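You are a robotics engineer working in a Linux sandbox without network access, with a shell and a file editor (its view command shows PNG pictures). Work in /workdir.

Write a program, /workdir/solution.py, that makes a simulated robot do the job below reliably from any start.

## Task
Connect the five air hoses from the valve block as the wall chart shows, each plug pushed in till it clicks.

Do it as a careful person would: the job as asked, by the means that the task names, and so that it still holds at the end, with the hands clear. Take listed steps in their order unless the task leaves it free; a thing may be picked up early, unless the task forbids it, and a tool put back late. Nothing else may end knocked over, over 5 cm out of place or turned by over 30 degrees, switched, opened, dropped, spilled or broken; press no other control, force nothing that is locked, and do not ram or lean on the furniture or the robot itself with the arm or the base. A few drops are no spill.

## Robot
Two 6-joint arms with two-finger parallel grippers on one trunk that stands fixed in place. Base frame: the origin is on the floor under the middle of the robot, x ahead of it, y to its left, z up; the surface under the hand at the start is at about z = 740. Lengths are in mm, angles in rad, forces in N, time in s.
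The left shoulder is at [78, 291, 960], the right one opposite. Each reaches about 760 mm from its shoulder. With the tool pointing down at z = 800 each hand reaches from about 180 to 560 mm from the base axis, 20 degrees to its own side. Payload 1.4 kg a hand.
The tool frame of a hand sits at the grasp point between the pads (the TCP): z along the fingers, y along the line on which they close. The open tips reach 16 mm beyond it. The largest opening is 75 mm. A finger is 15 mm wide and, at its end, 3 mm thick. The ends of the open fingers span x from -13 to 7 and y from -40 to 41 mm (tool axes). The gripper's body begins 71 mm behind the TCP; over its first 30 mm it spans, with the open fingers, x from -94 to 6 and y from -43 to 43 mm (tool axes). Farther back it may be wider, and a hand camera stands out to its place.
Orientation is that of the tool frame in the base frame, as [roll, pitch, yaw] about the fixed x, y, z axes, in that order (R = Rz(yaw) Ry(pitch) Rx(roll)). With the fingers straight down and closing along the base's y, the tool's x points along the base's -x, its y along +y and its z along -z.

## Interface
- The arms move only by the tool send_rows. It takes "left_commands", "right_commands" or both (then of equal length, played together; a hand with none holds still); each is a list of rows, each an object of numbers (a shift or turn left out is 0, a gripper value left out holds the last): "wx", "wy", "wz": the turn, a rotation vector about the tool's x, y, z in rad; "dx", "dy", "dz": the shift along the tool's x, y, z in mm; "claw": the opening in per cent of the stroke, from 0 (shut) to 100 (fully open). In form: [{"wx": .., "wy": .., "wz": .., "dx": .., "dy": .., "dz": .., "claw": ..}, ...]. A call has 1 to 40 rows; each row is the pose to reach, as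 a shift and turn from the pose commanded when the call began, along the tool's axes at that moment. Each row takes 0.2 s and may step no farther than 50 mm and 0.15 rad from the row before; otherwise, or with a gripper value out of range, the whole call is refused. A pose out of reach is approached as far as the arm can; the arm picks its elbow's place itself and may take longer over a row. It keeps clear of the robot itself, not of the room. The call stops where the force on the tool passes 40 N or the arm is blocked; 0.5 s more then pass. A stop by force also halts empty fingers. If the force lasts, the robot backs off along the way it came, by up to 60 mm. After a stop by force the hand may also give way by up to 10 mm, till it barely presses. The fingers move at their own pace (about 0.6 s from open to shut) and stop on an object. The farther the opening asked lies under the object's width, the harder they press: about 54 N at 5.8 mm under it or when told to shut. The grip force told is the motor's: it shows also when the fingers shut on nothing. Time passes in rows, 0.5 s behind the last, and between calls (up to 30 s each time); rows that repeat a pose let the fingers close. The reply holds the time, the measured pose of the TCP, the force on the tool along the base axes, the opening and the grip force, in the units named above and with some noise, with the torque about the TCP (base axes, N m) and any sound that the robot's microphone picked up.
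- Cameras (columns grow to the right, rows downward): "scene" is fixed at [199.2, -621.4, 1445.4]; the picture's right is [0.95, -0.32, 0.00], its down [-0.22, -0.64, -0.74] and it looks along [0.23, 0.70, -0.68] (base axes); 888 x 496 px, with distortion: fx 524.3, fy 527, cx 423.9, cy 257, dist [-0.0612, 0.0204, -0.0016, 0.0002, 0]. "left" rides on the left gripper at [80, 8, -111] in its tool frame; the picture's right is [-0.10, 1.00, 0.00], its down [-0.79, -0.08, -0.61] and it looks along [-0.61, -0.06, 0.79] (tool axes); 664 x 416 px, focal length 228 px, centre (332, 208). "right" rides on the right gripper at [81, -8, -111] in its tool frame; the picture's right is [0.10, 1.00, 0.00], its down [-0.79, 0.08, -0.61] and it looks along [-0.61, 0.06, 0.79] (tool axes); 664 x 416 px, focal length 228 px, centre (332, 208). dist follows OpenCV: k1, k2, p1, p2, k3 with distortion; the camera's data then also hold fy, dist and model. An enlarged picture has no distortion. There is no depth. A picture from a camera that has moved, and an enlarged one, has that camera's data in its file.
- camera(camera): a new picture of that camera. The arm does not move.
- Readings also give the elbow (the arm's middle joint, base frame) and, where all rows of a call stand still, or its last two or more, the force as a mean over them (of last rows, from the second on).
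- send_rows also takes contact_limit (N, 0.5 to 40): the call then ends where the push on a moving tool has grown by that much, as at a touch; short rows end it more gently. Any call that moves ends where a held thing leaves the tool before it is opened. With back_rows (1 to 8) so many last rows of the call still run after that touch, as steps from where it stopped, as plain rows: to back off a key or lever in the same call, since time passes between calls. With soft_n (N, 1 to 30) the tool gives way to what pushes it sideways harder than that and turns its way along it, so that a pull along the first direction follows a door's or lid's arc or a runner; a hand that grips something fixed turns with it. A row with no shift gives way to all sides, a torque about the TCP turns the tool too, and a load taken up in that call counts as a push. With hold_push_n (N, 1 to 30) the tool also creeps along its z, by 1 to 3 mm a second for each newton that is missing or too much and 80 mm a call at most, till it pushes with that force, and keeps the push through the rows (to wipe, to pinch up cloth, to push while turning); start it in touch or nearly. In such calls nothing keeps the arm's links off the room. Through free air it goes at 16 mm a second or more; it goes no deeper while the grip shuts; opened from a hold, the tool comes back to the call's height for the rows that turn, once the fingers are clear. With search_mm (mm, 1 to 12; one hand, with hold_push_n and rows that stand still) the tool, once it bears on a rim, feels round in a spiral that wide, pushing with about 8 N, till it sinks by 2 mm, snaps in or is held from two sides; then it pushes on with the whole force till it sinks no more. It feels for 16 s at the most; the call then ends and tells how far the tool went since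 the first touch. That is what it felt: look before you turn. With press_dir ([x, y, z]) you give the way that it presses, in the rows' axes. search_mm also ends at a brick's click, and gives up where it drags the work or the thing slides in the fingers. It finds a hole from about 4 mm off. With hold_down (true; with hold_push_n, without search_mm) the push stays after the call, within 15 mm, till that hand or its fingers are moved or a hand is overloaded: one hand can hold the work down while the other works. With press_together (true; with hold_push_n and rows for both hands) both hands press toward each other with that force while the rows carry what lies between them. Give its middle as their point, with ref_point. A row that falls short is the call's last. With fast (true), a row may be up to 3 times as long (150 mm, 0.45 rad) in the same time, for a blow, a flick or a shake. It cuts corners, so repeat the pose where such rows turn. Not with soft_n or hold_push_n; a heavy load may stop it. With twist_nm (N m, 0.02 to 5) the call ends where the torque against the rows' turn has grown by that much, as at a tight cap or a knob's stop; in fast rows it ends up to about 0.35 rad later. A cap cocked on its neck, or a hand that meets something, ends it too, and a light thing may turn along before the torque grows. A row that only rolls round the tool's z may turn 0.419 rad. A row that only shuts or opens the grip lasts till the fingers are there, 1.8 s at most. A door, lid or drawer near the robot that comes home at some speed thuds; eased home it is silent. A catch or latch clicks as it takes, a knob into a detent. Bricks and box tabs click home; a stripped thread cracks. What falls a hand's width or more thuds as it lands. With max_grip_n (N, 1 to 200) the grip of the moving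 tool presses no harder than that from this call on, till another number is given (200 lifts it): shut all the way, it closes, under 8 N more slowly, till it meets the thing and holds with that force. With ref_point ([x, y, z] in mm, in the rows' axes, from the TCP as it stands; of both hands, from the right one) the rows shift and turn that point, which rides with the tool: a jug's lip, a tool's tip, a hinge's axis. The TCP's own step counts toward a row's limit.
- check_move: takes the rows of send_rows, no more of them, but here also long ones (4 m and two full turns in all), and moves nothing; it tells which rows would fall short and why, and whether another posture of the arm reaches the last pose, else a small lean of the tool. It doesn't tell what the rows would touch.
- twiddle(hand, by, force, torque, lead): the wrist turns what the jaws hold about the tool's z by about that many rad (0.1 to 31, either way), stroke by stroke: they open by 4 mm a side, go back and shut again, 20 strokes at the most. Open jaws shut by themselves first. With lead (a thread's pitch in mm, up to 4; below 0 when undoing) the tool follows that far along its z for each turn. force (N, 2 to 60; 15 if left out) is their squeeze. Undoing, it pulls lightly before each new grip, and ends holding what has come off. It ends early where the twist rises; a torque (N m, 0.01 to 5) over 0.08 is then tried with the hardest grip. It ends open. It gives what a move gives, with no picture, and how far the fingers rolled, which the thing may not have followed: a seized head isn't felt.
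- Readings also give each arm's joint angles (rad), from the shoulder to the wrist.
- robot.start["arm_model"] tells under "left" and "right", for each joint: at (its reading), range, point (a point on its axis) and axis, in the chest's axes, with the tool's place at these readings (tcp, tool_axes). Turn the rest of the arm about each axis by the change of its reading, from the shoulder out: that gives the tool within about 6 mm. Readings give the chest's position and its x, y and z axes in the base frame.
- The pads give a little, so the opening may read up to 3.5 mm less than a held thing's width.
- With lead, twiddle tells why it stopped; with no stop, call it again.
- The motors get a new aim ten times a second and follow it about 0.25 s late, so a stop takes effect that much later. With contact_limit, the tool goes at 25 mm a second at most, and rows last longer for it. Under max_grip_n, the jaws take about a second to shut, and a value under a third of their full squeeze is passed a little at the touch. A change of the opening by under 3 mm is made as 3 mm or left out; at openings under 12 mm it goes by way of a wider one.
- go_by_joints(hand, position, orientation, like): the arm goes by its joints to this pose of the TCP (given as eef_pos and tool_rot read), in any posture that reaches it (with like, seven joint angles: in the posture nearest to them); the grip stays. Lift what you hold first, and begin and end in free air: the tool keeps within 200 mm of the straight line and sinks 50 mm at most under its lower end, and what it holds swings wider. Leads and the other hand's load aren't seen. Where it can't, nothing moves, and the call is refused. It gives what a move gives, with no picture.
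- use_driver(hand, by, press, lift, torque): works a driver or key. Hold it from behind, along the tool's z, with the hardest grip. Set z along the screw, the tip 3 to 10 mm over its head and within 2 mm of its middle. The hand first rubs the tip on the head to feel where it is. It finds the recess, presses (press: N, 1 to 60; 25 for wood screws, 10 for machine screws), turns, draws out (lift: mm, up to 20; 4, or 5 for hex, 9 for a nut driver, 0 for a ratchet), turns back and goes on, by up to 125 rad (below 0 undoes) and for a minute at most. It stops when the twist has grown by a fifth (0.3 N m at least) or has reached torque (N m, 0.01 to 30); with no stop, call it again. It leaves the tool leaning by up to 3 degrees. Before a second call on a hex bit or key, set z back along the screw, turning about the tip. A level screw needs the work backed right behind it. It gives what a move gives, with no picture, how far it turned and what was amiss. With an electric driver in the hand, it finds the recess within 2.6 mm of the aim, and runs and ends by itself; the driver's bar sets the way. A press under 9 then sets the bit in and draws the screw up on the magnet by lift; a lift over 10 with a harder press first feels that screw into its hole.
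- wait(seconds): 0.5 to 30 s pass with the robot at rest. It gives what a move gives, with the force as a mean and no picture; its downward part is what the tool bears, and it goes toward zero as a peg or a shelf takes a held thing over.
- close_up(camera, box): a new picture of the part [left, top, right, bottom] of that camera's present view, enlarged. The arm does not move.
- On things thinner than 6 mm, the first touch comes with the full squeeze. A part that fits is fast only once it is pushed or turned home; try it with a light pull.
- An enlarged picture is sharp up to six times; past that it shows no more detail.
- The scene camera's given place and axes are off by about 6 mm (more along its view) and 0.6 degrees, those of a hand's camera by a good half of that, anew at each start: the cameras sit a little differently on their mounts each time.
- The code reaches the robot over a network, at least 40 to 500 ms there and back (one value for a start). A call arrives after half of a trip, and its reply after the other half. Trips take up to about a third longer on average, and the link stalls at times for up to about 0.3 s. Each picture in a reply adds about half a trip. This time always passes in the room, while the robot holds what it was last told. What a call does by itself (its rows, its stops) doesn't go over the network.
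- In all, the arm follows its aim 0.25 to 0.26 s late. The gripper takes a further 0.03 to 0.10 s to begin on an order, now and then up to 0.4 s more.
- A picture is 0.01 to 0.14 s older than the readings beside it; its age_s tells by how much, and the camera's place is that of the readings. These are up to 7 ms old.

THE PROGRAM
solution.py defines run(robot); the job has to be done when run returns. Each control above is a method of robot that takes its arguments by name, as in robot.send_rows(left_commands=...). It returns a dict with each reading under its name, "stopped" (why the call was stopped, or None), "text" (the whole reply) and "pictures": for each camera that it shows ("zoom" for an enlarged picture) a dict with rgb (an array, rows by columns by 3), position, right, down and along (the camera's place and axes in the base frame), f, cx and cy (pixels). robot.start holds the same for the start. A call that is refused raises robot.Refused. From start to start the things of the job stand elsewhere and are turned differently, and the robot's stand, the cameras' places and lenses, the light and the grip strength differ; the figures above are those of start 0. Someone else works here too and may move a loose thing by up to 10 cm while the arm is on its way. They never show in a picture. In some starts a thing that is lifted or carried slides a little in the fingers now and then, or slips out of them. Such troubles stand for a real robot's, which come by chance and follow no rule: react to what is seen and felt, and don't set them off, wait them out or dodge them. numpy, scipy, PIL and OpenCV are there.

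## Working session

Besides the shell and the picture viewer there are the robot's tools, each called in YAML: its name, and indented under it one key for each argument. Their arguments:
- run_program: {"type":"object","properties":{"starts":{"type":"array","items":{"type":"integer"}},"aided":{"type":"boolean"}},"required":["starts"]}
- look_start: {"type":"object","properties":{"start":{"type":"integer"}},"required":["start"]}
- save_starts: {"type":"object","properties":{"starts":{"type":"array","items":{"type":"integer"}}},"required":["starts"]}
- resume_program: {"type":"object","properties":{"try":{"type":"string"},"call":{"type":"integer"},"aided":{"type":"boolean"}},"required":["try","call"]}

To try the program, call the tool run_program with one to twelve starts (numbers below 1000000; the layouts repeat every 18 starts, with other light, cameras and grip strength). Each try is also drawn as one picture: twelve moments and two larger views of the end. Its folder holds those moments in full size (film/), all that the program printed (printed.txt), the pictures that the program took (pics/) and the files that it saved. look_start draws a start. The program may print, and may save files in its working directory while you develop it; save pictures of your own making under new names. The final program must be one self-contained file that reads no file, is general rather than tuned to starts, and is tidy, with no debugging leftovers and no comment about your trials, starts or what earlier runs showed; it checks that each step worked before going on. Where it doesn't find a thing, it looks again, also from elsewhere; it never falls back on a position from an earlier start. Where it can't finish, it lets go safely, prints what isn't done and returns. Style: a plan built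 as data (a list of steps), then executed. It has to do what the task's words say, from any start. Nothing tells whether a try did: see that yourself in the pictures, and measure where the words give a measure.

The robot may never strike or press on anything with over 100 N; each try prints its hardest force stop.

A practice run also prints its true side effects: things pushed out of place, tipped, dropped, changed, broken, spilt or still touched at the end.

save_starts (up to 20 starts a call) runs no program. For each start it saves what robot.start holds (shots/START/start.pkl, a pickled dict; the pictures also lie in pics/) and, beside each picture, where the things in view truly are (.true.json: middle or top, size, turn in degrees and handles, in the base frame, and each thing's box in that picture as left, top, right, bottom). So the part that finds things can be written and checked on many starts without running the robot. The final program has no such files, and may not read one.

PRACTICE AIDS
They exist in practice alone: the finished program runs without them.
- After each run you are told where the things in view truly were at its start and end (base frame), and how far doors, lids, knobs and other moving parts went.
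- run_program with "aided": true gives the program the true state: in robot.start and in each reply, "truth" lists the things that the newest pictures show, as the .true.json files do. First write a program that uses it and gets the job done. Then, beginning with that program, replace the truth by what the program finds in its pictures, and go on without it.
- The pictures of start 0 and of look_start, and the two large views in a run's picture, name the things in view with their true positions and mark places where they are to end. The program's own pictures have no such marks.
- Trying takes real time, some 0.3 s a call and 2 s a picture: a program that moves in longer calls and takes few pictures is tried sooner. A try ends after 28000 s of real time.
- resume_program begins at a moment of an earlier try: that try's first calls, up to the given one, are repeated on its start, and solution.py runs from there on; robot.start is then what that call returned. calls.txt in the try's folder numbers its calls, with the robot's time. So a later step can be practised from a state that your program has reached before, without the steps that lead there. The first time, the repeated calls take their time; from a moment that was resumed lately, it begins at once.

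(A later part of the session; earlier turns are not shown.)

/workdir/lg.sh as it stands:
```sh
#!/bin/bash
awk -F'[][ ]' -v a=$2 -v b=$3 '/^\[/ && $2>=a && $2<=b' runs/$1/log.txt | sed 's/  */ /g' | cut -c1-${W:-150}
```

```bash
cd /workdir && for x in "034_start20 239 249" "034_start25 251 259" "034_start29 566 576"; do W=110 ./lg.sh $x | grep -v "take_up\|connect"; echo; done; grep -h -B4 "! settle" runs/034_start{39,24,29}/log.txt | sed 's/  */ /g' | cut -c1-110 | head -17
```

```text
[239 303] l 3 [-140.37 -280.31 53.92] lead [ -2. 11. -4. 3. -10. -9.] w 24.3 F [3.0, -6.3, -0.1]
[240 303] fit 84 blue [-140.44 -287.29 9.39] [-0.22 -0.98 -0.01] q 0.59 off [0.72 1.13 0.19]
[241 305] l 2 [-141.29 -276.37 33.21] lead [ -1. 19. -27. 16. -3. -6.] w 24.3 F [-4.4, 7.4, 1.1]
[242 306] l 1 [-142.05 -277.24 32.06] lead [ -3. 15. -20. 12. 0. -3.] w 24.3 F [-4.8, 10.1, 1.0]
[243 307] l 1 [-140.78 -278.46 33.12] lead [-3. 6. -5. 1. 4. -0.] w 24.3 F [-2.8, 4.8, 0.1]
[244 307] l 1 [-140.74 -277.42 29.44] lead [ -3. 1. -13. 11. 4. 0.] w 24.3 F [1.7, -4.3, -0.1]
[244 307] settle [-0.74 0.77 -5.15] [ 0.24 0.14 -0.13]
[245 309] l 6 [-139.3 -279.48 24.31] lead [-3. 11. -2. -5. 5. 2.] w 24.3 F [-0.4, 0.6, 0.1]
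[246 310] l 4 [-138.54 -279.24 18.59] lead [-1. 14. -1. -2. 6. 2.] w 24.3 F [4.1, -8.1, -0.5]
[246 310] settle [ 1.46 -1.05 2. ] [-0.38 -0.12 0.07]
[247 310] fit 85 blue [-137.81 -285.77 8.55] [-0.21 -0.98 -0. ] q 0.50 off [ 2.63 1.51 -0.84]
[248 312] l 2 [-140.47 -273.75 20.66] lead [ -5. -10. -1. 1. 2. 0.] w 24.3 F [1.0, -3.1, -1.6]
[249 313] l 1 [-142.21 -273.74 19.79] lead [-3. -3. 3. -5. 0. 0.] w 24.3 F [-0.3, 0.7, 0.7]
[249 313] ! settle Setback something holds the left hand back 
[249 313] ! close_on Setback something holds the left hand back 

[251 333] l 3 [ -76.28 -172.87 53.4 ] lead [-1. 5. 6. -2. -4. -6.] w 21.1 F [2.8, -4.1, 0.9]
[252 333] fit 84 white [ -76.6 -179.04 9.67] [ 0.02 -1. -0. ] q 0.63 off [0.9 1.17 0.6 ]
[253 335] l 2 [ -78.39 -169.75 34.37] lead [-4. 6. 4. -4. -7. -7.] w 21.1 F [1.2, -0.1, 1.5]
[254 336] l 1 [ -76.62 -169.06 34.57] lead [-3. 7. 0. -2. -8. -5.] w 21.1 F [3.7, -4.4, -0.6]
[254 336] settle [ 0.19 0.87 -0.3 ] [ 0.08 -0.09 -0.02]
[255 338] l 8 [ -75.98 -170.34 18.08] lead [-1. 10. -1. 1. -5. -2.] w 21.1 F [-3.5, 4.4, 0.9]
[256 339] l 1 [ -76.48 -170.74 18.37] lead [-1. 14. -5. 6. -3. 1.] w 21.1 F [-0.2, -0.1, 1.1]
[256 339] settle [ 0.34 -0.8 1.49] [-0.32 -0.2 -0.19]
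[257 339] fit 85 white [ -75.51 -177.44 8.94] [ 0.03 -1. -0.01] q 0.51 off [ 1.09 1.6 -0.73]
[258 341] l 2 [ -79.65 -165.45 21.67] lead [ -3. -13. -1. 2. -0. 1.] w 21.1 F [2.7, -4.3, -1.8]
[259 342] l 1 [ -81.31 -166.13 21.56] lead [-3. 1. -2. 0. 1. 1.] w 21.1 F [4.0, -3.5, -1.6]
[259 342] ! settle Setback something holds the left hand back 
[259 342] ! close_on Setback something holds the left hand back 

[566 809] r 3 [-268.21 258.71 55.12] lead [-1. 10. 4. -4. -2. -3.] w 19.1 F [-1.6, -7.8, 1.1]
[567 809] fit 176 green [-272.78 265.94 8.18] [-0. 1. 0.] q 0.55 off [0.76 0.08 0.66]
[568 811] r 3 [-267.9 254.49 31.16] lead [ 4. 8. -6. 4. -1. -2.] w 19.1 F [-4.3, -8.8, 1.2]
[569 812] r 1 [-270.04 254.89 32.4 ] lead [ 4. 4. -4. -4. -1. -1.] w 19.1 F [-1.0, -0.3, -0.9]
[570 813] r 1 [-270.49 256.26 31.78] lead [ 2. -0. -6. 1. 0. 1.] w 19.1 F [1.4, 1.5, 0.5]
[571 814] r 1 [-271.29 254.85 31.54] lead [ 1. 0. -15. 5. 3. 3.] w 19.1 F [-3.5, -8.5, 1.0]
[571 814] settle [-1.8 -2. -3.13] [-0.29 0.19 0.27]
[572 816] r 6 [-269.08 260.85 24.92] lead [ 3. 13. -10. 5. 3. 3.] w 19.1 F [-0.7, 1.2, 0.3]
[573 817] r 4 [-270.77 258.33 19.03] lead [ 3. 15. -7. 5. 3. 4.] w 19.1 F [0.8, 0.3, 1.5]
[573 817] settle [0.54 1.49 2.24] [ 0.33 -0.09 0.02]
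[574 817] fit 177 green [-272.95 265. 7.68] [-0. 1. 0.] q 0.48 off [-0.17 -0.94 -0.5 ]
[575 820] r 2 [-271.98 251.69 22.12] lead [ 1. -7. -10. 9. 2. 1.] w 19.1 F [0.2, 2.2, 0.6]
[576 820] r 1 [-271.6 249.57 20.01] lead [ 2. 1. -12. 8. 1. -0.] w 19.1 F [2.7, 8.2, -2.1]
[576 820] ! settle Setback something holds the right hand back 
[576 820] ! close_on Setback something holds the right hand back 

[134 147] settle [-1.51 1.52 -0.91] [0.3 0.4 0.1]
[135 148] r 1 [-128.31 -210.37 30.51] lead [-1. -8. -1. -4. 1. -4.] w 18.9 F [-0.3, -0.1, -0.6]
[136 150] r 7 [-123.92 -209.94 25.25] lead [ 1. 18. 11. -19. -3. 2.] w 18.9 F [0.9, -0.8, 4.7]
[137 150] r 1 [-124.13 -209.93 25.74] lead [-1. 2. -0. -1. -2. 1.] w 18.9 F [-2.8, -1.9, 2.0]
[137 150] ! settle Setback something holds the right hand back 
--
[337 521] settle [ 0.67 -2.61 2.47] [-0.35 -0.3 -0.24]
[338 521] fit 104 blue [-193.99 -140.34 7.96] [-0.12 -0.99 -0. ] q 0.50 off [-1.44 0.25 -0.09]
[339 523] l 2 [-195.54 -125.5 22.26] lead [ -3. -6. -11. 10. 3. -1.] w 21.2 F [-2.7, 4.6, -0.6]
[340 524] l 1 [-195.16 -125.92 23.17] lead [ 0. 3. -3. 4. 1. -1.] w 21.2 F [0.8, -0.4, 0.5]
[340 524] ! settle Setback something holds the left hand back 
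--
[194 268] settle [ 1.79 -0.15 4.15] [-0.01 -0.05 0.13]
[195 268] fit 60 blue [-90.47 191.63 7.5 ] [-0.48 0.87 -0.1 ] q 0.48 off [-0.01 2.28 0.21]
[196 270] l 2 [-96.34 197.02 21.06] lead [ 1. -13. 7. -4. 2. 9.] w 21.2 F [-1.3, 0.3, -1.3]
[197 271] l 1 [-96.34 197.33 20.66] lead [ 1. -2. 1. -1. 2. 2.] w 21.2 F [-1.0, 0.0, 2.1]
[197 271] ! settle Setback something holds the left hand back 
```

```bash
cd /workdir && ls && wc -l src/*.py && cat src/p1*.py src/p2_arm.py
```

```text
__pycache__
base.py
dev.py
e1.py
e2.py
e3.py
e4.py
e5.py
e6.py
e7.py
e8.py
e9.py
ed.py
ev.sh
fv.py
geo.py
harness.py
hooks.py
kin.py
lg.sh
model.py
mont.py
old
pics
probe1.py
probe2.pkl
probe2.py
ps.py
res1.py
res2.py
res3.py
rs.py
runs
rv.py
shots
sm.sh
sm2.sh
sm3.sh
solution.py
src
st.py
start0
sv.py
t1.py
t10.py
t11.py
t12.py
t13.py
t14.py
t14b.py
t15.py
t16.py
t17.py
t18.py
t19.py
t2.py
t20.py
t21.py
t22.py
t23.py
t24.py
t25.py
t26.py
t27.py
t3.py
t4.py
t5.py
t6.py
t7.py
t8.py
t9.py
tl.py
tv.py
v
  179 src/p1_geometry.py
  248 src/p2_arm.py
  105 src/p2b_path.py
  183 src/p3_rack.py
  297 src/p4_plugs.py
   74 src/p5_setup.py
  312 src/p6_hand.py
  453 src/p7_job.py
 1851 total
"""Connect five air hoses between the valve block and the ports that the wall chart names.

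All planning is done in the rack's frame: its origin lies on the table under the middle valve's
socket, x points into the rack, y to the left and z up. Lengths are in mm and forces in N.
"""
import contextlib
import functools
import itertools
from dataclasses import dataclass, replace

import cv2
import numpy as np
from scipy.optimize import least_squares, linear_sum_assignment
from scipy.sparse.csgraph import minimum_spanning_tree
from scipy.spatial import cKDTree
from scipy.spatial.distance import cdist
from scipy.spatial.transform import Rotation

X, Y, Z = np.eye(3)

# The rack and the chart behind it.
SOCKETS = np.array([[0.0, y, 42.0] for y in (300, 170, 72, 36, 0, -36, -72, -150, -228, -306)])
VALVES = (2, 3, 4, 5, 6)
PORTS = (0, 1, 7, 8, 9)
RING_INNER, RING_OUTER = 5.5, 8.5
LABEL_RISE = 20.5
CHART_ROWS = np.array([[150.5, 0.0, 292.0 - 37.6 * row] for row in range(5)])
BAR_LEFT, BAR_RIGHT, BAR_HEIGHT = 125.1, -65.3, 19.0
CHART_VALVE_Y, CHART_PORT_Y = 159.5, -130.0
HUES = {"red": 0.0, "yellow": 48.0, "green": 135.0, "blue": 220.0}
COLOURS = (*HUES, "white")

# A plug, measured along its axis from its rear end.
COLLAR_END, SLEEVE_END, SHOULDER_END, PLUG_LENGTH = 6.0, 24.0, 31.7, 44.6
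SLEEVE_MIDDLE = (COLLAR_END + SLEEVE_END) / 2
COLLAR_RADIUS, PLUG_RADIUS, NOSE_RADIUS = 4.95, 6.65, 2.95
NOSE_LENGTH = PLUG_LENGTH - SHOULDER_END
HOSE_LENGTH = 408.0
ENTRY_FORCE, CLICK_FORCES, TEST_PULL = 12.0, (21.5, 23.0, 26.0), 9.0

# The gripper, in tool axes. The heel is the fingertips' corner on the camera's side.
STROKE = 75.0
HEEL, TOE = np.array([[6.0, 0.0, 16.0], [-6.5, 0.0, 16.0]])

# What the hands keep clear of, as lower and upper corners: the rack's plate, blocks, coils and
# knobs, the wall and the things beside the rack; and, in the base frame, the robot's own stand.
ROOM_BOXES = np.array([[(-7, -350, 0), (110, 350, 8)], [(0, -340, 0), (110, 340, 74)],
                       [(8, -92, 0), (110, 92, 95)], [(18, -330, 0), (110, -130, 102)],
                       [(145, -900, 0), (400, 900, 900)], [(-170, -900, 0), (150, -430, 170)],
                       [(-60, 450, 0), (150, 900, 170)]], float)
STAND = np.array([(-200, -430, 788), (160, 430, 862)], float)
AMPLE_ROOM = 12.0
LEVELS = (105, 140, 180, 220, 260)


class Setback(Exception):
    """A step did not work out; it may be tried again."""


# ---------------------------------------------------------------- geometry

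def unit(vector):
    return vector / np.linalg.norm(vector, axis=-1, keepdims=True)


def turn(rotation_vector):
    return cv2.Rodrigues(np.array(rotation_vector, float))[0]


def turn_of(matrix):
    return cv2.Rodrigues(np.ascontiguousarray(matrix))[0].ravel()


def frame(position, axes):
    result = np.eye(4)
    result[:3, :3], result[:3, 3] = axes, position
    return result


def inverse(pose):
    return frame(-pose[:3, :3].T @ pose[:3, 3], pose[:3, :3].T)


def carry(pose, points):
    return np.asarray(points, float) @ pose[:3, :3].T + pose[:3, 3]


def shifted(pose, shift):
    return frame(pose[:3, 3] + shift, pose[:3, :3])


def between(first, last, share):
    step = inverse(first) @ last
    return first @ frame(share * step[:3, 3], turn(share * turn_of(step[:3, :3])))


def attitude(yaw, tilt, roll=0.0):
    """Tool axes, from degrees: the fingers hang down, lean ahead by tilt and face along yaw."""
    lean = Rotation.from_euler("ZXY", [yaw, roll, -tilt], degrees=True)
    return lean.as_matrix() @ np.diag([-1.0, 1.0, -1.0])


def grid(centre, across, down, half_width, half_height, pitch):
    """Points of a plane patch, as rows by columns by 3."""
    columns = np.arange(-round(half_width / pitch), round(half_width / pitch) + 1) * pitch
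    rows = np.arange(-round(half_height / pitch), round(half_height / pitch) + 1) * pitch
    return centre + columns[None, :, None] * across + rows[:, None, None] * down


def gripper_parts(opening):
    """Corner points of the two fingers and of the gripper's body, in tool axes."""
    outline = [(6, 16, 3), (-6.5, 16, 3), (6, -8, 8), (-28, -8, 8), (6, -50, 22),
               (-50, -32, 16), (-70, -45, 22), (-97, -52, 22), (6, -71, 22)]
    fingers = [np.array([(x, side * (opening / 2 + share * thickness), z)
                         for x, z, thickness in outline for share in (0, 1)]) for side in (-1, 1)]
    body = np.array(list(itertools.product((-94, 6), (-43, 43), (-71, -110))), float)
    return [*fingers, body]


@functools.lru_cache
def hand_points(opening):
    """Points along the edges of the fingers, the gripper's body and its camera, in tool axes."""
    *fingers, body = gripper_parts(opening)
    camera = np.array(list(itertools.product((58, 108), (-32, 32), (-98, -145))), float)
    edges = [(finger[first], finger[last]) for finger in fingers for inner in (0, 1)
             for chain in ((1, 5, 9, 17), (1, 3, 7, 11, 13, 15, 9))
             for first, last in itertools.pairwise(np.array(chain) - inner)]
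    edges += [(box[first], box[last]) for box in (body, camera)
              for first, last in ((0, 2), (2, 6), (6, 4), (4, 0), (1, 3), (5, 7))]
    return np.linspace(*np.swapaxes(edges, 0, 1), 12).reshape(-1, 3)


def gap_to_boxes(points, boxes):
    outside = np.maximum(boxes[:, 0] - points[:, None], points[:, None] - boxes[:, 1])
    return (np.linalg.norm(np.maximum(outside, 0), axis=-1)
            + np.minimum(outside.max(axis=-1), 0)).min()


class View:
    """A hand camera's picture together with the camera's place in the rack's frame."""

    def __init__(self, picture, joints, camera, gripper):
        self.rgb = picture["rgb"].astype(np.float32)
        self.focal = picture["f"]
        self.centre = np.array([picture["cx"], picture["cy"]]) - 0.5
        self.joints = joints
        self.camera = camera
        self.free = np.ones(self.rgb.shape[:2], np.float32)
        for part in gripper:
            cv2.fillConvexPoly(self.free, cv2.convexHull(self.project(part).astype(np.int32)), 0)

    @property
    def eye(self):
        return self.camera[:3, 3]

    def project(self, points):
        local = carry(inverse(self.camera), points)
        return local[..., :2] / np.maximum(local[..., 2:], 1.0) * self.focal + self.centre

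    def bearings(self, pixels):
        """Unit rays through the pixels, in the camera's own axes."""
        flat = (np.asarray(pixels, float) - self.centre) / self.focal
        return unit(np.concatenate([flat, np.ones_like(flat[..., :1])], axis=-1))

    def bearing_of(self, points):
        return unit(carry(inverse(self.camera), points))

    def sample(self, points, image=None):
        """The picture at a rows by columns array of points."""
        pixels = self.project(points).astype(np.float32)
        return cv2.remap(self.rgb if image is None else image, pixels, None, cv2.INTER_LINEAR)

    def shows(self, points):
        return self.sample(points, self.free) > 0.99

    def pixel_size(self, point, normal):
        """The longest stretch of a plane that one pixel covers there."""
        sight = point - self.eye
        return (sight @ self.camera[:3, 2]) / self.focal / max(abs(unit(sight) @ normal), 0.01)


# ---------------------------------------------------------------- the arms

class Chain:
    """An arm's kinematics as its motors report them, in the robot's base frame."""

    USED = [0, 1, 3, 4, 5, 6]
    # A nearly straight elbow makes the arm unsteady, so it keeps a wider margin than other joints.
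    LEAST_ELBOW = 0.55
    WARINESS = np.array([(1, 1, 5, 1, 1, 1), (-1, -1, -1, -1, -1, -1)]).T

    def __init__(self, start, hand):
        model = start["arm_model"][hand]
        chest = np.array(start["chest position"], float)
        self.zero = np.array(model["at"])[self.USED]
        self.limits = np.array(model["range"])[self.USED]
        self.limits[2, 0] = self.LEAST_ELBOW
        self.points = np.array(model["point"])[self.USED] + chest
        self.axes = unit(np.array(model["axis"])[self.USED])
        tool_axes = Rotation.from_matrix(np.array(model["tool_axes"]).T).as_matrix()
        self.tool = frame(np.array(model["tcp"]) + chest, tool_axes)

    def forward(self, joints):
        """The tool's pose, and a point on each joint's axis with that axis."""
        axes, shift = np.eye(3), np.zeros(3)
        points, directions = np.empty((6, 3)), np.empty((6, 3))
        for index, (point, axis) in enumerate(zip(self.points, self.axes)):
            points[index], directions[index] = axes @ point + shift, axes @ axis
            axes = axes @ turn(axis * (joints[index] - self.zero[index]))
            shift = points[index] - axes @ point
        return frame(shift, axes) @ self.tool, points, directions

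    def pose(self, joints):
        return self.forward(joints)[0]

    def solve(self, pose, joints=None):
        """Joint angles for a pose, whatever their limits; None if it is out of reach."""
        if joints is None:
            joints = self.guess(pose)
        for _ in range(40):
            now, points, axes = self.forward(joints)
            miss = np.r_[pose[:3, 3] - now[:3, 3], 200 * turn_of(pose[:3, :3] @ now[:3, :3].T)]
            if np.linalg.norm(miss) < 0.02:
                return joints
            slopes = np.hstack([np.cross(axes, now[:3, 3] - points), 200 * axes])
            step = np.linalg.solve(slopes @ slopes.T + 9 * np.eye(6), slopes @ miss)
            joints = joints + step / max(1.0, np.abs(step).max() / 0.5)
        return None

    def guess(self, pose):
        wrist = carry(pose @ inverse(self.tool), self.points[5]) - self.points[0]
        heading = np.arctan2(wrist[1], wrist[0])
        joints = np.array([heading * self.axes[0, 2], 0.4, 1.8, 0.8, 1.57, 0.0])
        now, _, axes = self.forward(joints)
        joints[5] = turn_of(pose[:3, :3] @ now[:3, :3].T) @ axes[5]
        return joints

    def margin(self, joints):
        """How far the joints are from their nearest limit; below zero if they cannot be had."""
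        if joints is None:
            return -1.0
        return ((joints[:, None] - self.limits) / self.WARINESS).min()


class Arm:
    """One arm with its camera: where it truly is in the rack's frame, and how it is moved."""

    STIFFNESS = np.array([80.0, 80.0, 80.0, 10.0, 10.0, 10.0]) * 1000
    MOST_LEAD = np.array([0.015, 0.024, 0.02, 0.04, 0.04, 0.04])
    MID_JOINTS = np.array([0.5, 0.5, 1.7, 0.7, 1.6, 0.4])
    # The unknown errors: the joints' offsets and gains, the shoulder's shift and turn, the
    # camera's shift and turn, and the gripper's shift.
    USUAL = np.r_[[0.0] * 12, -500, 0, -740, [0.0] * 12]
    SPREAD = np.r_[[0.04] * 6, [0.012] * 6, 200, 200, 15, 0.02, 0.03, 0.05,
                   [3.0] * 3, [0.006] * 3, [3.0] * 3]

    def __init__(self, robot, hand):
        self.robot, self.hand = robot, hand
        self.side = 1 if hand == "left" else -1
        self.chain = Chain(robot.start, hand)
        self.errors = self.USUAL.copy()
        self.sightings, self.fingertips = [], []
        self.boxes = ROOM_BOXES
        self.take(robot.start)
        self.command, self.command_known = self.reading, True
        picture = robot.start["pictures"][hand]
        axes = np.array([picture["right"], picture["down"], picture["along"]]).T
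        camera = frame(picture["position"], Rotation.from_matrix(axes).as_matrix())
        self.mount = inverse(self.reading) @ camera
        self.lens = picture

    def take(self, reply):
        axes = Rotation.from_euler("xyz", reply[f"{self.hand}_tool_rot"]).as_matrix()
        rough = np.array(reply[f"{self.hand}_joint angles"])[Chain.USED]
        self.reply = reply
        self.reading = frame(reply[f"{self.hand}_eef_pos"], axes)
        self.opening = reply[f"{self.hand}_width"]
        exact = self.chain.solve(self.reading, rough)
        self.joints = rough if exact is None else exact

    # Where the arm truly is.

    def base(self, errors=None):
        errors = self.errors if errors is None else errors
        axes, shoulder = turn(errors[15:18]), self.chain.points[0]
        return frame(shoulder + errors[12:15] - axes @ shoulder, axes)

    def tool_at(self, joints, errors=None):
        errors = self.errors if errors is None else errors
        true_joints = joints + errors[:6] + errors[6:12] * (joints - self.MID_JOINTS)
        return self.base(errors) @ self.chain.pose(true_joints) @ frame(errors[24:], np.eye(3))

    def camera_mount(self, errors=None):
        errors = self.errors if errors is None else errors
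        return shifted(self.mount, errors[18:21]) @ frame(0, turn(errors[21:24]))

    @property
    def tool(self):
        return self.tool_at(self.joints)

    def joints_for(self, pose, near=None):
        pose = inverse(self.base()) @ pose @ frame(-self.errors[24:], np.eye(3))
        true_joints = self.chain.solve(pose, near)
        if true_joints is None:
            return None
        offsets, gains = self.errors[:6], self.errors[6:12]
        return (true_joints - offsets + gains * self.MID_JOINTS) / (1 + gains)

    def nearest_joints(self, pose, near=None):
        """The joint angles, safely within their limits, that bring the hand nearest to a pose."""
        def miss(joints):
            step = inverse(pose) @ self.tool_at(joints)
            return np.r_[step[:3, 3], 100 * turn_of(step[:3, :3])]

        joints = self.joints_for(pose, near)
        if self.chain.margin(joints) >= 0.04:
            return joints
        bounds = (self.chain.limits + 0.04 * self.chain.WARINESS).T
        first = next(guess for guess in (near, joints, self.MID_JOINTS) if guess is not None)
        return least_squares(miss, np.clip(first, *bounds), bounds=bounds, xtol=1e-4).x

    def within_reach(self, pose):
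        return self.tool_at(self.nearest_joints(pose))

    def misses(self, errors):
        """By how many milliradians each landmark lies beside where the camera saw it."""
        mount = self.camera_mount(errors)
        parts = [unit(carry(inverse(self.tool_at(joints, errors) @ mount), points)) - bearings
                 for joints, points, bearings in self.sightings]
        parts += [unit(carry(inverse(mount), points)) - bearings
                  for points, bearings in self.fingertips]
        return 1000 * np.vstack(parts)

    def calibrate(self):
        """Fit the arm's errors to all the landmarks that it has seen."""
        def residuals(scaled):
            misses = self.misses(self.USUAL + scaled * self.SPREAD).ravel() / 1.5
            return np.r_[misses / (1 + (misses / 2) ** 2) ** 0.25, scaled]

        fit = least_squares(residuals, (self.errors - self.USUAL) / self.SPREAD, ftol=1e-4)
        self.errors = self.USUAL + fit.x * self.SPREAD

    # Pictures.

    def look(self, at=None, zoom=1.0):
        """A picture of the whole view, or an enlarged one round a point."""
        tool = self.tool
        camera = tool @ self.camera_mount()
        if at is None:
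            reply = self.robot.camera(camera=self.hand)
        else:
            size = np.array(self.lens["rgb"].shape[1::-1])
            half = size / zoom / 2
            middle = np.clip(View(self.lens, None, camera, []).project(at), half, size - half)
            box = [int(round(edge)) for edge in (*(middle - half), *(middle + half))]
            reply = self.robot.close_up(camera=self.hand, box=box)
        picture = reply["pictures"][self.hand if at is None else "zoom"]
        gripper = [carry(tool, part) for part in gripper_parts(self.opening)]
        return View(picture, self.joints, camera, gripper)

    # Motion.

    def send(self, commands, opening=None, pace=45.0):
        """Run through poses given as the motors read them; a stop on the way is a setback."""
        poses = []
        for last, command in zip([self.command, *commands], commands):
            step = inverse(last) @ command
            count = max(np.linalg.norm(step[:3, 3]) / pace,
                        np.linalg.norm(turn_of(step[:3, :3])) / 0.14, 1)
            shares = np.linspace(0, 1, int(np.ceil(count)) + 1)[1:-1]
            poses += [between(last, command, share) for share in shares] + [command]
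        for first in range(0, len(poses), 40):
            self.send_batch(poses[first:first + 40], opening)

    def send_batch(self, poses, opening):
        names = ("dx", "dy", "dz", "wx", "wy", "wz")
        claw = {} if opening is None else {"claw": 100 * opening / STROKE}
        steps = (inverse(self.command) @ pose for pose in poses)
        rows = [dict(zip(names, map(float, (*step[:3, 3], *turn_of(step[:3, :3])))), **claw)
                for step in steps]
        self.take(self.robot.send_rows(**{f"{self.hand}_commands": rows}))
        if self.reply["stopped"] or "out of reach" in self.reply["text"]:
            self.command, self.command_known = self.reading, False
            raise Setback(f"the {self.hand} arm {self.reply['stopped'] or 'fell short'}")
        self.command = poses[-1]

    def follow(self, path, opening=None, pace=45.0):
        self.send([self.chain.pose(joints) for joints in path], opening, pace)

    def grip(self, opening):
        self.send([self.command], opening)

    def lead(self):
        """How far the motors' aims lie ahead of the joints."""
        aims = self.chain.solve(self.command, self.joints)
        return np.zeros(6) if aims is None else aims - self.joints

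    def reachable_joints(self, pose):
        joints = self.joints_for(pose)
        if self.chain.margin(joints) < 0:
            raise Setback(f"the {self.hand} arm does not reach the place")
        return joints

    def lag_behind(self, joints, most):
        """How far the hand trails its aim; where that is more than the most, it gives in."""
        lag = np.linalg.norm(self.tool[:3, 3] - self.tool_at(joints)[:3, 3])
        if lag > most:
            self.follow([self.joints])
            raise Setback(f"something holds the {self.hand} hand back")
        return lag

    def haul(self, path, pace=25.0, most_lag=35.0):
        """Follow a way with a hose in tow, a little at a time in case it is caught."""
        for first in range(0, len(path), 2):
            part = path[first:first + 2]
            self.follow(part, pace=pace)
            self.lag_behind(part[-1], most_lag)

    def settle(self, pose, tolerance=0.7, tries=4, pace=10.0):
        """Go straight to a pose nearby and make up for what the soft joints fall short."""
        joints = self.reachable_joints(pose)
        for attempt in range(tries):
            step = (joints - self.joints) * (1.0 if attempt < 2 else 0.7)
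            lead = np.clip(self.lead(), -self.MOST_LEAD, self.MOST_LEAD)
            self.follow([self.joints + lead + step], pace=pace)
            if self.lag_behind(joints, 12.0) < tolerance:
                break
```

```bash
cd /workdir && cat src/p2b_path.py src/p6_hand.py
```

```text
    def load(self, joints, point, force):
        """The lead of the aims that makes the hand press with this force and hold its attitude."""
        reading, points, axes = self.chain.forward(joints)
        to_read = reading @ inverse(self.tool_at(joints))
        levers = np.cross(axes, carry(to_read, point) - points)
        return levers @ (to_read[:3, :3] @ force) / self.STIFFNESS

    def press(self, pose, point, force):
        """Bear on a point with a force that rises, stays for a moment and eases off again."""
        joints = self.reachable_joints(pose)
        lead = self.load(joints, point, force)
        rise = np.linspace(0, 1, 2 + int(np.linalg.norm(force) / 4))
        self.follow([joints + share * lead for share in (*rise[1:], 1, 1, *rise[::-1])])

    # Keeping clear of the room.

    def clearance(self, joints, opening, held=None):
        """The least gap between the hand, with the plug it holds, and the things round it. The
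        robot itself keeps a little off its stand, going by its motors' readings."""
        points = hand_points(opening)
        if held is not None:
            points = np.vstack([points, held.hull()])
        return min(gap_to_boxes(carry(self.tool_at(joints), points), self.boxes),
                   gap_to_boxes(carry(self.chain.pose(joints), points), STAND[None]) - 2)

    def room_at(self, pose, opening, margin):
        """The clearance at a pose; there is none if the joints are left less than this margin."""
        joints = self.joints_for(pose)
        return self.clearance(joints, opening) if self.chain.margin(joints) > margin else -np.inf

    def leg(self, first, last):
        """Joint angles along a way that is as straight as the joints' limits allow."""
        start, end = self.tool_at(first)[:3, 3], self.tool_at(last)[:3, 3]
        count = max(np.linalg.norm(end - start) / 34, np.abs(last - first).max() / 0.11, 1)
        path = []
        for share in np.linspace(0, 1, int(np.ceil(count)) + 1)[1:-1]:
            joints = first + share * (last - first)
            pose = frame(start + share * (end - start), self.tool_at(joints)[:3, :3])
            path.append(self.nearest_joints(pose, joints))
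        return [*path, last]

    def room_along(self, path, opening, held):
        return min(AMPLE_ROOM, *(self.clearance(joints, opening, held) for joints in path))

    def way_up(self, joints, height, opening, held):
        """A way to a height: straight up, or aslant where that leaves more room."""
        pose = self.tool_at(joints)
        rise = height - pose[2, 3]
        if rise < 5:
            return [joints]
        tops = [self.nearest_joints(shifted(pose, rise * (Z + slant * X)), joints)
                for slant in (0.0, -0.3, 0.4)]
        return max(([joints, *self.leg(joints, top)] for top in tops),
                   key=lambda path: self.room_along(path[1:], opening, held))

    def above(self, pose, opening):
        """The pose at travelling height from which the hand comes down to this one."""
        return self.tool_at(self.way_up(self.reachable_joints(pose), LEVELS[0], opening, None)[-1])

    def route(self, goal, opening, held, levels):
        """The lowest way up, across and down that leaves ample room, or else the clearest."""
        routes = {}
        for height in levels:
            up, down = (self.way_up(end, height, opening, held) for end in (self.joints, goal))
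            across = self.leg(up[-1], down[-1])
            room = self.room_along([up[-1], *across], opening, held)
            routes.setdefault(room, up[1:] + across + down[-2::-1])
            if room == AMPLE_ROOM:
                break
        return routes[max(routes)]

    def travel(self, goal, opening=None, levels=LEVELS):
        widest = self.opening if opening is None else max(opening, self.opening)
        self.follow(self.route(self.reachable_joints(goal), widest, None, levels), opening)

    def bring(self, held, goal):
        self.haul(self.route(self.reachable_joints(goal), self.opening, held, LEVELS))

    def lift(self, rise, held=None):
        path = self.way_up(self.joints, self.tool[2, 3] + rise, self.opening, held)
        self.follow(path[1:], pace=10.0)

    def own_pose(self, x, y, z, yaw=0.0, tilt=0.0, roll=0.0):
        """A pose given for the left arm in the base frame, mirrored for the right arm and
        brought within the joints' limits."""
        axes = attitude(self.side * yaw, tilt, self.side * roll)
        return self.within_reach(frame(carry(self.base(), (x, self.side * y, z)), axes))

    def park(self):
        """Rise clear of all hoses, and wait at the side with the table in view."""
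        goal = self.within_reach(frame((-190, 390 * self.side, 260), attitude(0, -8, -8 * self.side)))
        if np.linalg.norm(self.tool[:3, 3] - goal[:3, 3]) > 25:
            self.travel(goal, levels=LEVELS[-2:])
        if not self.command_known:
            self.jump(self.joints_for(goal))

    def jump(self, joints):
        """Go by the joints through free air; after that the motors' aims are known again."""
        pose = self.chain.pose(joints)
        orientation = Rotation.from_matrix(pose[:3, :3]).as_euler("xyz")
        self.take(self.robot.go_by_joints(
            hand=self.hand, position=pose[:3, 3].tolist(), orientation=orientation.tolist(),
            like=np.insert(joints, 2, 0.0).tolist()))
        self.command, self.command_known = pose, True


# ---------------------------------------------------------------- handling one plug

@dataclass(frozen=True)
class Grasp:
    """A way to take a plug that lies on the table; angles are in degrees."""

    tilt: float = 30.0
    roll: float = 0.0
    skew: float = 0.0
    backward: bool = False

    @property
    def opening(self):
        return (22.0 if self.roll == 0 else 19.0) + abs(self.skew) / 4

    def pose(self, plug):
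        axes = attitude(plug.yaw + self.skew + 180 * self.backward, self.tilt, self.roll)
        lowest = HEEL if self.tilt >= 0 else TOE
        station = 8.7 if (self.tilt >= 0) != self.backward else 22.0
        roll = np.radians(abs(self.roll))
        depth = (PLUG_RADIUS - (self.opening / 2 + 3) * np.sin(roll)) / np.cos(roll)
        down = unit(axes[:, 1] * axes[2, 1] - Z)
        return frame(self.squared(plug).at(station) + depth * down - axes @ lowest, axes)

    def squared(self, plug):
        """The plug as the closing fingers turn it."""
        return Plug(plug.colour, plug.middle, turn(np.radians(self.skew) * Z) @ plug.direction)

    def room(self, arm, plug):
        pose = self.pose(plug)
        room = arm.room_at(pose, self.opening, 0.06)
        return room if room < 0 else min(room, arm.room_at(hover_over(pose), self.opening, 0.06))


PUSHING_GRASPS = [Grasp(30, roll, skew) for roll in (0, 7, -7, 13, -13)
                  for skew in (0, 10, -10, 20, -20)]
MOVING_GRASPS = [Grasp(tilt, roll, skew, backward) for tilt in (15, 0, 30, -15, -30)
                 for roll in (0, 7, -7, 13, -13, 20, -20, 27, -27)
                 for skew in (0, 15, -15, 30, -30) for backward in (False, True)]
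SEATING_GRASPS = [grasp for grasp in PUSHING_GRASPS if grasp.skew == 0]
HOSE_GRASPS = [grasp for grasp in MOVING_GRASPS if grasp.roll == grasp.skew == 0]


def ways_to_take(plug, arms, grasps, needs):
    """The arms and grasps that can take a plug: first those that are plain and leave most room."""
    def cost(way):
        grasp, _, need = way
        return grasp.roll ** 2 + grasp.skew ** 2 / 3 + 1000 / need

    rooms = {}
    for grasp, arm, need in sorted(itertools.product(grasps, arms, needs), key=cost):
        if (arm, grasp) not in rooms:
            rooms[arm, grasp] = grasp.room(arm, plug)
        if need == max((met for met in needs if met < rooms[arm, grasp]), default=None):
            yield arm, grasp


def choose(ways, variant):
    """The best way, or for a later variant one of the next best; None if there is none."""
    ways = list(itertools.islice(ways, 2 * variant + 1))
    return ways[2 * variant % len(ways)] if ways else None


def hover_over(pose):
    return shifted(pose, 30 * unit(Z - pose[:3, 1] * pose[2, 1]))


def aimed(held, tip, roll):
    """The tool's pose that points the held plug straight at the rack with its tip there."""
    up = unit(np.cross(held.direction, Y))
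    axes = turn(np.radians(roll) * X) @ np.array([held.direction, np.cross(up, held.direction), up])
    return frame(tip - axes @ held.at(PLUG_LENGTH), axes)


def pushing_roll(arm, held, socket, margin=0.055):
    """A roll round the plug with which the arm can push it all the way home, or None."""
    for roll in (0, -10 * arm.side, -20 * arm.side, 10 * arm.side):
        home = aimed(held, socket + NOSE_LENGTH * X, roll)
        if all(arm.room_at(shifted(home, -back * X), 13.0, margin) > 0 for back in (0, 27)):
            joints = arm.joints_for(home)
            if arm.chain.margin(joints + arm.load(joints, socket, CLICK_FORCES[-1] * X)) > 0:
                return roll
    return None


def steadied(plug):
    """A plug that seems nearly level is taken to be so."""
    return plug.at_height(plug.middle[2]) if abs(plug.direction[2]) < 0.2 else plug


def seek(arm, plug):
    """The plug as seen from above. Where it hangs in other hoses, it is higher up than it seemed
    from afar, and it may slope."""
    view = arm.look(plug.at_height(20.0).at(22.0), 3.5)
    fits = [fit_plug(view, plug, Leeway(14.0, 0.5))]
    if fits[0].quality < 0.5:
        fits += [fit_plug(view, plug.at_height(height), Leeway(14.0, 0.6, 8.0, 0.6))
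                 for height in (19, 31, 43)]
    best = max(fits, key=lambda fit: fit.quality)
    if best.quality < 0.4:
        raise Setback(f"the {plug.colour} plug is no longer where it was")
    return steadied(best)


def see_again(arm, plug, leeway):
    """The plug as seen from close by, or as it was before if the fingers or a hose hide it."""
    upward = unit(Z - plug.direction[2] * plug.direction)
    seen = fit_plug(arm.look(plug.at(22.0), 4.5), plug, leeway, upward)
    return steadied(seen) if seen.quality > 0.35 else plug


def see_held(arm, held, depth):
    """How the plug lies in the fingers, in tool axes, with the picture that shows it."""
    if not 9 < arm.opening < 14.5:
        raise Setback(f"the fingers do not hold the {held.colour} plug, or not alone")
    tool = arm.tool
    view = arm.look(carry(tool, (-14, 0, 14)), 5)
    leeway = Leeway(5.0, 0.25, tip=0.02, depth=depth, turn=0.02)
    seen = fit_plug(view, held.moved(tool), leeway, tool[:3, 1], 5.5)
    if seen.quality < 0.3:
        raise Setback(f"the {held.colour} plug lies askew in the fingers")
    return seen.moved(inverse(tool)), view


def close_on(arm, plug, grasp):
    """Shut the fingers on a plug; gives how it should then lie in them. Fingers that come down on
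    a hose beside it spread to roll that hose away."""
    arm.travel(hover_over(grasp.pose(plug)), grasp.opening)
    plug = see_again(arm, plug, Leeway(8.0, 0.3))
    pose = grasp.pose(plug)
    if arm.room_at(pose, grasp.opening, 0.02) < 0.5:
        raise Setback(f"the {plug.colour} plug has to be taken another way")
    trim = np.zeros(3)
    for attempt in range(3):
        arm.settle(between(pose, hover_over(pose), 0.5), tolerance=1.3)
        if arm.opening > grasp.opening + 3:
            arm.grip(max(grasp.opening - 3, 18.0))
        arm.settle(shifted(pose, trim - 3.0 * Z), tries=2, pace=2.5)
        rise = np.clip(arm.tool[2, 3] - pose[2, 3], 0.0, 2.0) * (attempt == 0)
        plug = see_again(arm, replace(plug, middle=plug.middle + rise * Z), Leeway(6.0, 0.2, 1.5))
        pose = grasp.pose(plug)
        error = arm.tool[:3, 3] - pose[:3, 3]
        if attempt == 2 or (abs(error @ plug.direction) < 2.2 and abs(error @ pose[:3, 1]) < 4.0
                            and error[2] < 2.0):
            break
        trim = np.clip(trim - 0.7 * error * (1, 1, 0), -3, 3)
        if error[2] >= 2.0 and arm.room_at(pose, grasp.opening + 14, 0.0) > 1:
            arm.grip(grasp.opening + 14)
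    held = grasp.squared(plug).moved(inverse(arm.tool))
    held.middle[1] = held.direction[1] = 0.0
    arm.grip(0.0)
    if arm.opening < 9:
        arm.grip(grasp.opening)
        raise Setback(f"the fingers have missed the {plug.colour} plug")
    return held


def pick(arm, plug, grasp):
    """Take a loose plug up; gives how it lies in the fingers."""
    arm.travel(arm.above(hover_over(grasp.pose(plug)), grasp.opening), grasp.opening)
    held = close_on(arm, seek(arm, plug), grasp)
    arm.lift(40.0, held)
    return see_held(arm, held, 2.0)[0]


def firmly_held(held):
    """Whether the pads have enough of the sleeve between them to push the plug home."""
    heel = HEEL - held.at(0.0)
    depth = heel @ np.cross(Y, held.direction)
    return depth > 2.0 and 2 < heel @ held.direction < 20 and held.direction[2] < 0.68


def lower(arm, pose, held):
    arm.bring(held, hover_over(pose))
    arm.follow([arm.reachable_joints(shifted(pose, 2.0 * Z))], pace=4.0)


def let_go(arm):
    arm.grip(max(24.0, arm.opening))
    arm.lift(32.0)


def see_stretch(arm, stretch):
    """The stretch of a hose in the hand's view that is most like the one expected."""
    share = table_shares(*table_plan([arm.look(stretch.middle, 2)]))[stretch.colour]
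    seen = stretches(stretch.colour, TABLE[share > 0.3])
    strays = [np.linalg.norm(other.middle - stretch.middle)
              + 40 * np.linalg.norm(np.cross(other.direction, stretch.direction)) for other in seen]
    if min(strays, default=np.inf) > 55:
        raise Setback(f"the {stretch.colour} hose is not where it seemed to be")
    best = seen[np.argmin(strays)]
    return replace(best, direction=np.sign(best.direction @ stretch.direction) * best.direction)


def tug(arm, stretch, grasp, target):
    """Take a hose by a stretch of it, and draw that toward the target for as long as it follows."""
    for _ in range(2):
        arm.travel(arm.above(grasp.pose(stretch), grasp.opening), grasp.opening)
        stretch = see_stretch(arm, stretch)
    if grasp.room(arm, stretch) < 1:
        raise Setback(f"the {stretch.colour} hose has to be taken elsewhere")
    arm.travel(hover_over(grasp.pose(stretch)))
    arm.settle(hover_over(grasp.pose(stretch)), tolerance=2.0)
    arm.settle(shifted(grasp.pose(stretch), -2.0 * Z), tries=2, pace=4.0)
    try:
        arm.grip(0.0)
        if not 0.6 < arm.opening < 8:
            raise Setback(f"the fingers do not hold the {stretch.colour} hose, or not alone")
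        way = target - stretch.middle
        poses = (shifted(grasp.pose(stretch), distance * unit(way) + 14 * Z)
                 for distance in np.arange(0, np.linalg.norm(way), 8.0))
        poses = itertools.takewhile(lambda pose: arm.room_at(pose, 24.0, 0.04) > 1, poses)
        with contextlib.suppress(Setback):
            arm.haul([arm.joints_for(pose) for pose in poses], 9.0, 20.0)
    finally:
        let_go(arm)


def aim_error(arm, held, socket):
    """The plug in the fingers, the camera's line of sight past its tip, and by how much that line
    misses the socket's hole (None if the hole is hidden)."""
    held, view = see_held(arm, held, 0.3)
    plug = held.moved(arm.tool)
    fingers = [carry(arm.tool, finger + held.middle[1] * Y) for finger in gripper_parts(11.0)[:2]]
    hole = find_hole(view, socket, plug, fingers)
    sight = unit(plug.at(PLUG_LENGTH) - view.eye)
    return held, sight, None if hole is None else view.eye - sight * view.eye[0] / sight[0] - hole


def touch(arm, held, point, sight, roll):
    """Set the plug's tip lightly on the rack. The run-up takes up the play of all joints in the
    same way each time, so that a small change of the point moves the tip by just as much."""
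    path = np.array([arm.reachable_joints(aimed(held, point + distance * sight, roll))
                     for distance in (-12, -12, -10, -7, -4, -2, 0, 2, 4, 4)])
    path[:3] += np.outer((1, 1, 0.5), np.sign(path[0] - path[-1]) * (0.012, 0, 0, 0, 0.02, 0.02))
    path[-1] += arm.load(path[-1], point, 1.5 * X)
    arm.follow(path)


def tip_of(arm, held):
    return carry(arm.tool, held.at(PLUG_LENGTH))


def push(arm, held, roll, force):
    """Push or pull the plug along its axis; gives how far its tip then stands inside the rack."""
    tip = tip_of(arm, held)
    with contextlib.suppress(Setback):
        arm.press(aimed(held, tip + 5 * (force > 0) * X, roll), tip, force * X)
    return tip_of(arm, held)[0]


def enter(arm, held, socket, roll):
    """Start the plug's nose in the socket; gives how the plug then lies in the fingers."""
    arm.bring(held, aimed(held, socket - 14 * X, roll))
    held, sight, _ = aim_error(arm, held, socket)
    trim = 0.5 * Z
    for attempt in range(9):
        touch(arm, held, socket + trim, sight, roll)
        held, sight, miss = aim_error(arm, held, socket)
        mouth = tip_of(arm, held)
        if miss is None and np.linalg.norm((mouth - socket)[1:]) > 5:
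            miss = (mouth - socket) * (0, 1, 1)
        if miss is None or np.linalg.norm(miss) < 1.5:
            if push(arm, held, roll, ENTRY_FORCE + attempt / 2) > max(mouth[0] + 3.0, 1.0):
                held = see_held(arm, held, 0.3)[0]
                if tip_of(arm, held)[0] > mouth[0] + 2.5:
                    return held
        if miss is None:
            miss = (mouth - socket) * (0, 1, 1) + 2.0 * turn(2.4 * attempt * X) @ Y
        trim = trim - miss * (1.0 if np.linalg.norm(miss) > 2 else 0.6)
        if np.linalg.norm(trim) > 35:
            break
    raise Setback(f"the {held.colour} plug does not go into its socket")


def click_home(arm, held, roll):
    """Push the plug in till it clicks, and try it with a light pull."""
    started = carry(arm.tool, held.at(PLUG_LENGTH))[0]
    for force in CLICK_FORCES:
        depth = push(arm, held, roll, force)
        clicked = any(sound in str(arm.reply.get("heard")) for sound in ("snap", "click"))
        if clicked:
            break
    pull = TEST_PULL if clicked else 1.5 * TEST_PULL
    if push(arm, held, roll, -pull) < depth - 3.5 or not (clicked or depth > started + 3.5):
        raise Setback(f"the {held.colour} plug has not clicked home")


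def insert(arm, held, socket, roll):
    """Push the plug home, or else draw it back; one that then sticks in the socket is let go."""
    try:
        click_home(arm, enter(arm, held, socket, roll), roll)
    except Setback:
        arm.follow([arm.nearest_joints(shifted(arm.tool, -25 * X), arm.joints)], pace=5.0)
        if tip_of(arm, held)[0] > 0:
            arm.follow([arm.joints])
            let_go(arm)
        raise


def press_home(arm, plug, grasp, gap):
    """Take hold of a plug that stands out of its socket by a gap, and push it in again."""
    try:
        held = see_held(arm, close_on(arm, plug, grasp), 2.0)[0]
        if gap > 3.0:
            click_home(arm, held, grasp.roll)
        else:
            push(arm, held, grasp.roll, CLICK_FORCES[1])
    finally:
        let_go(arm)
```

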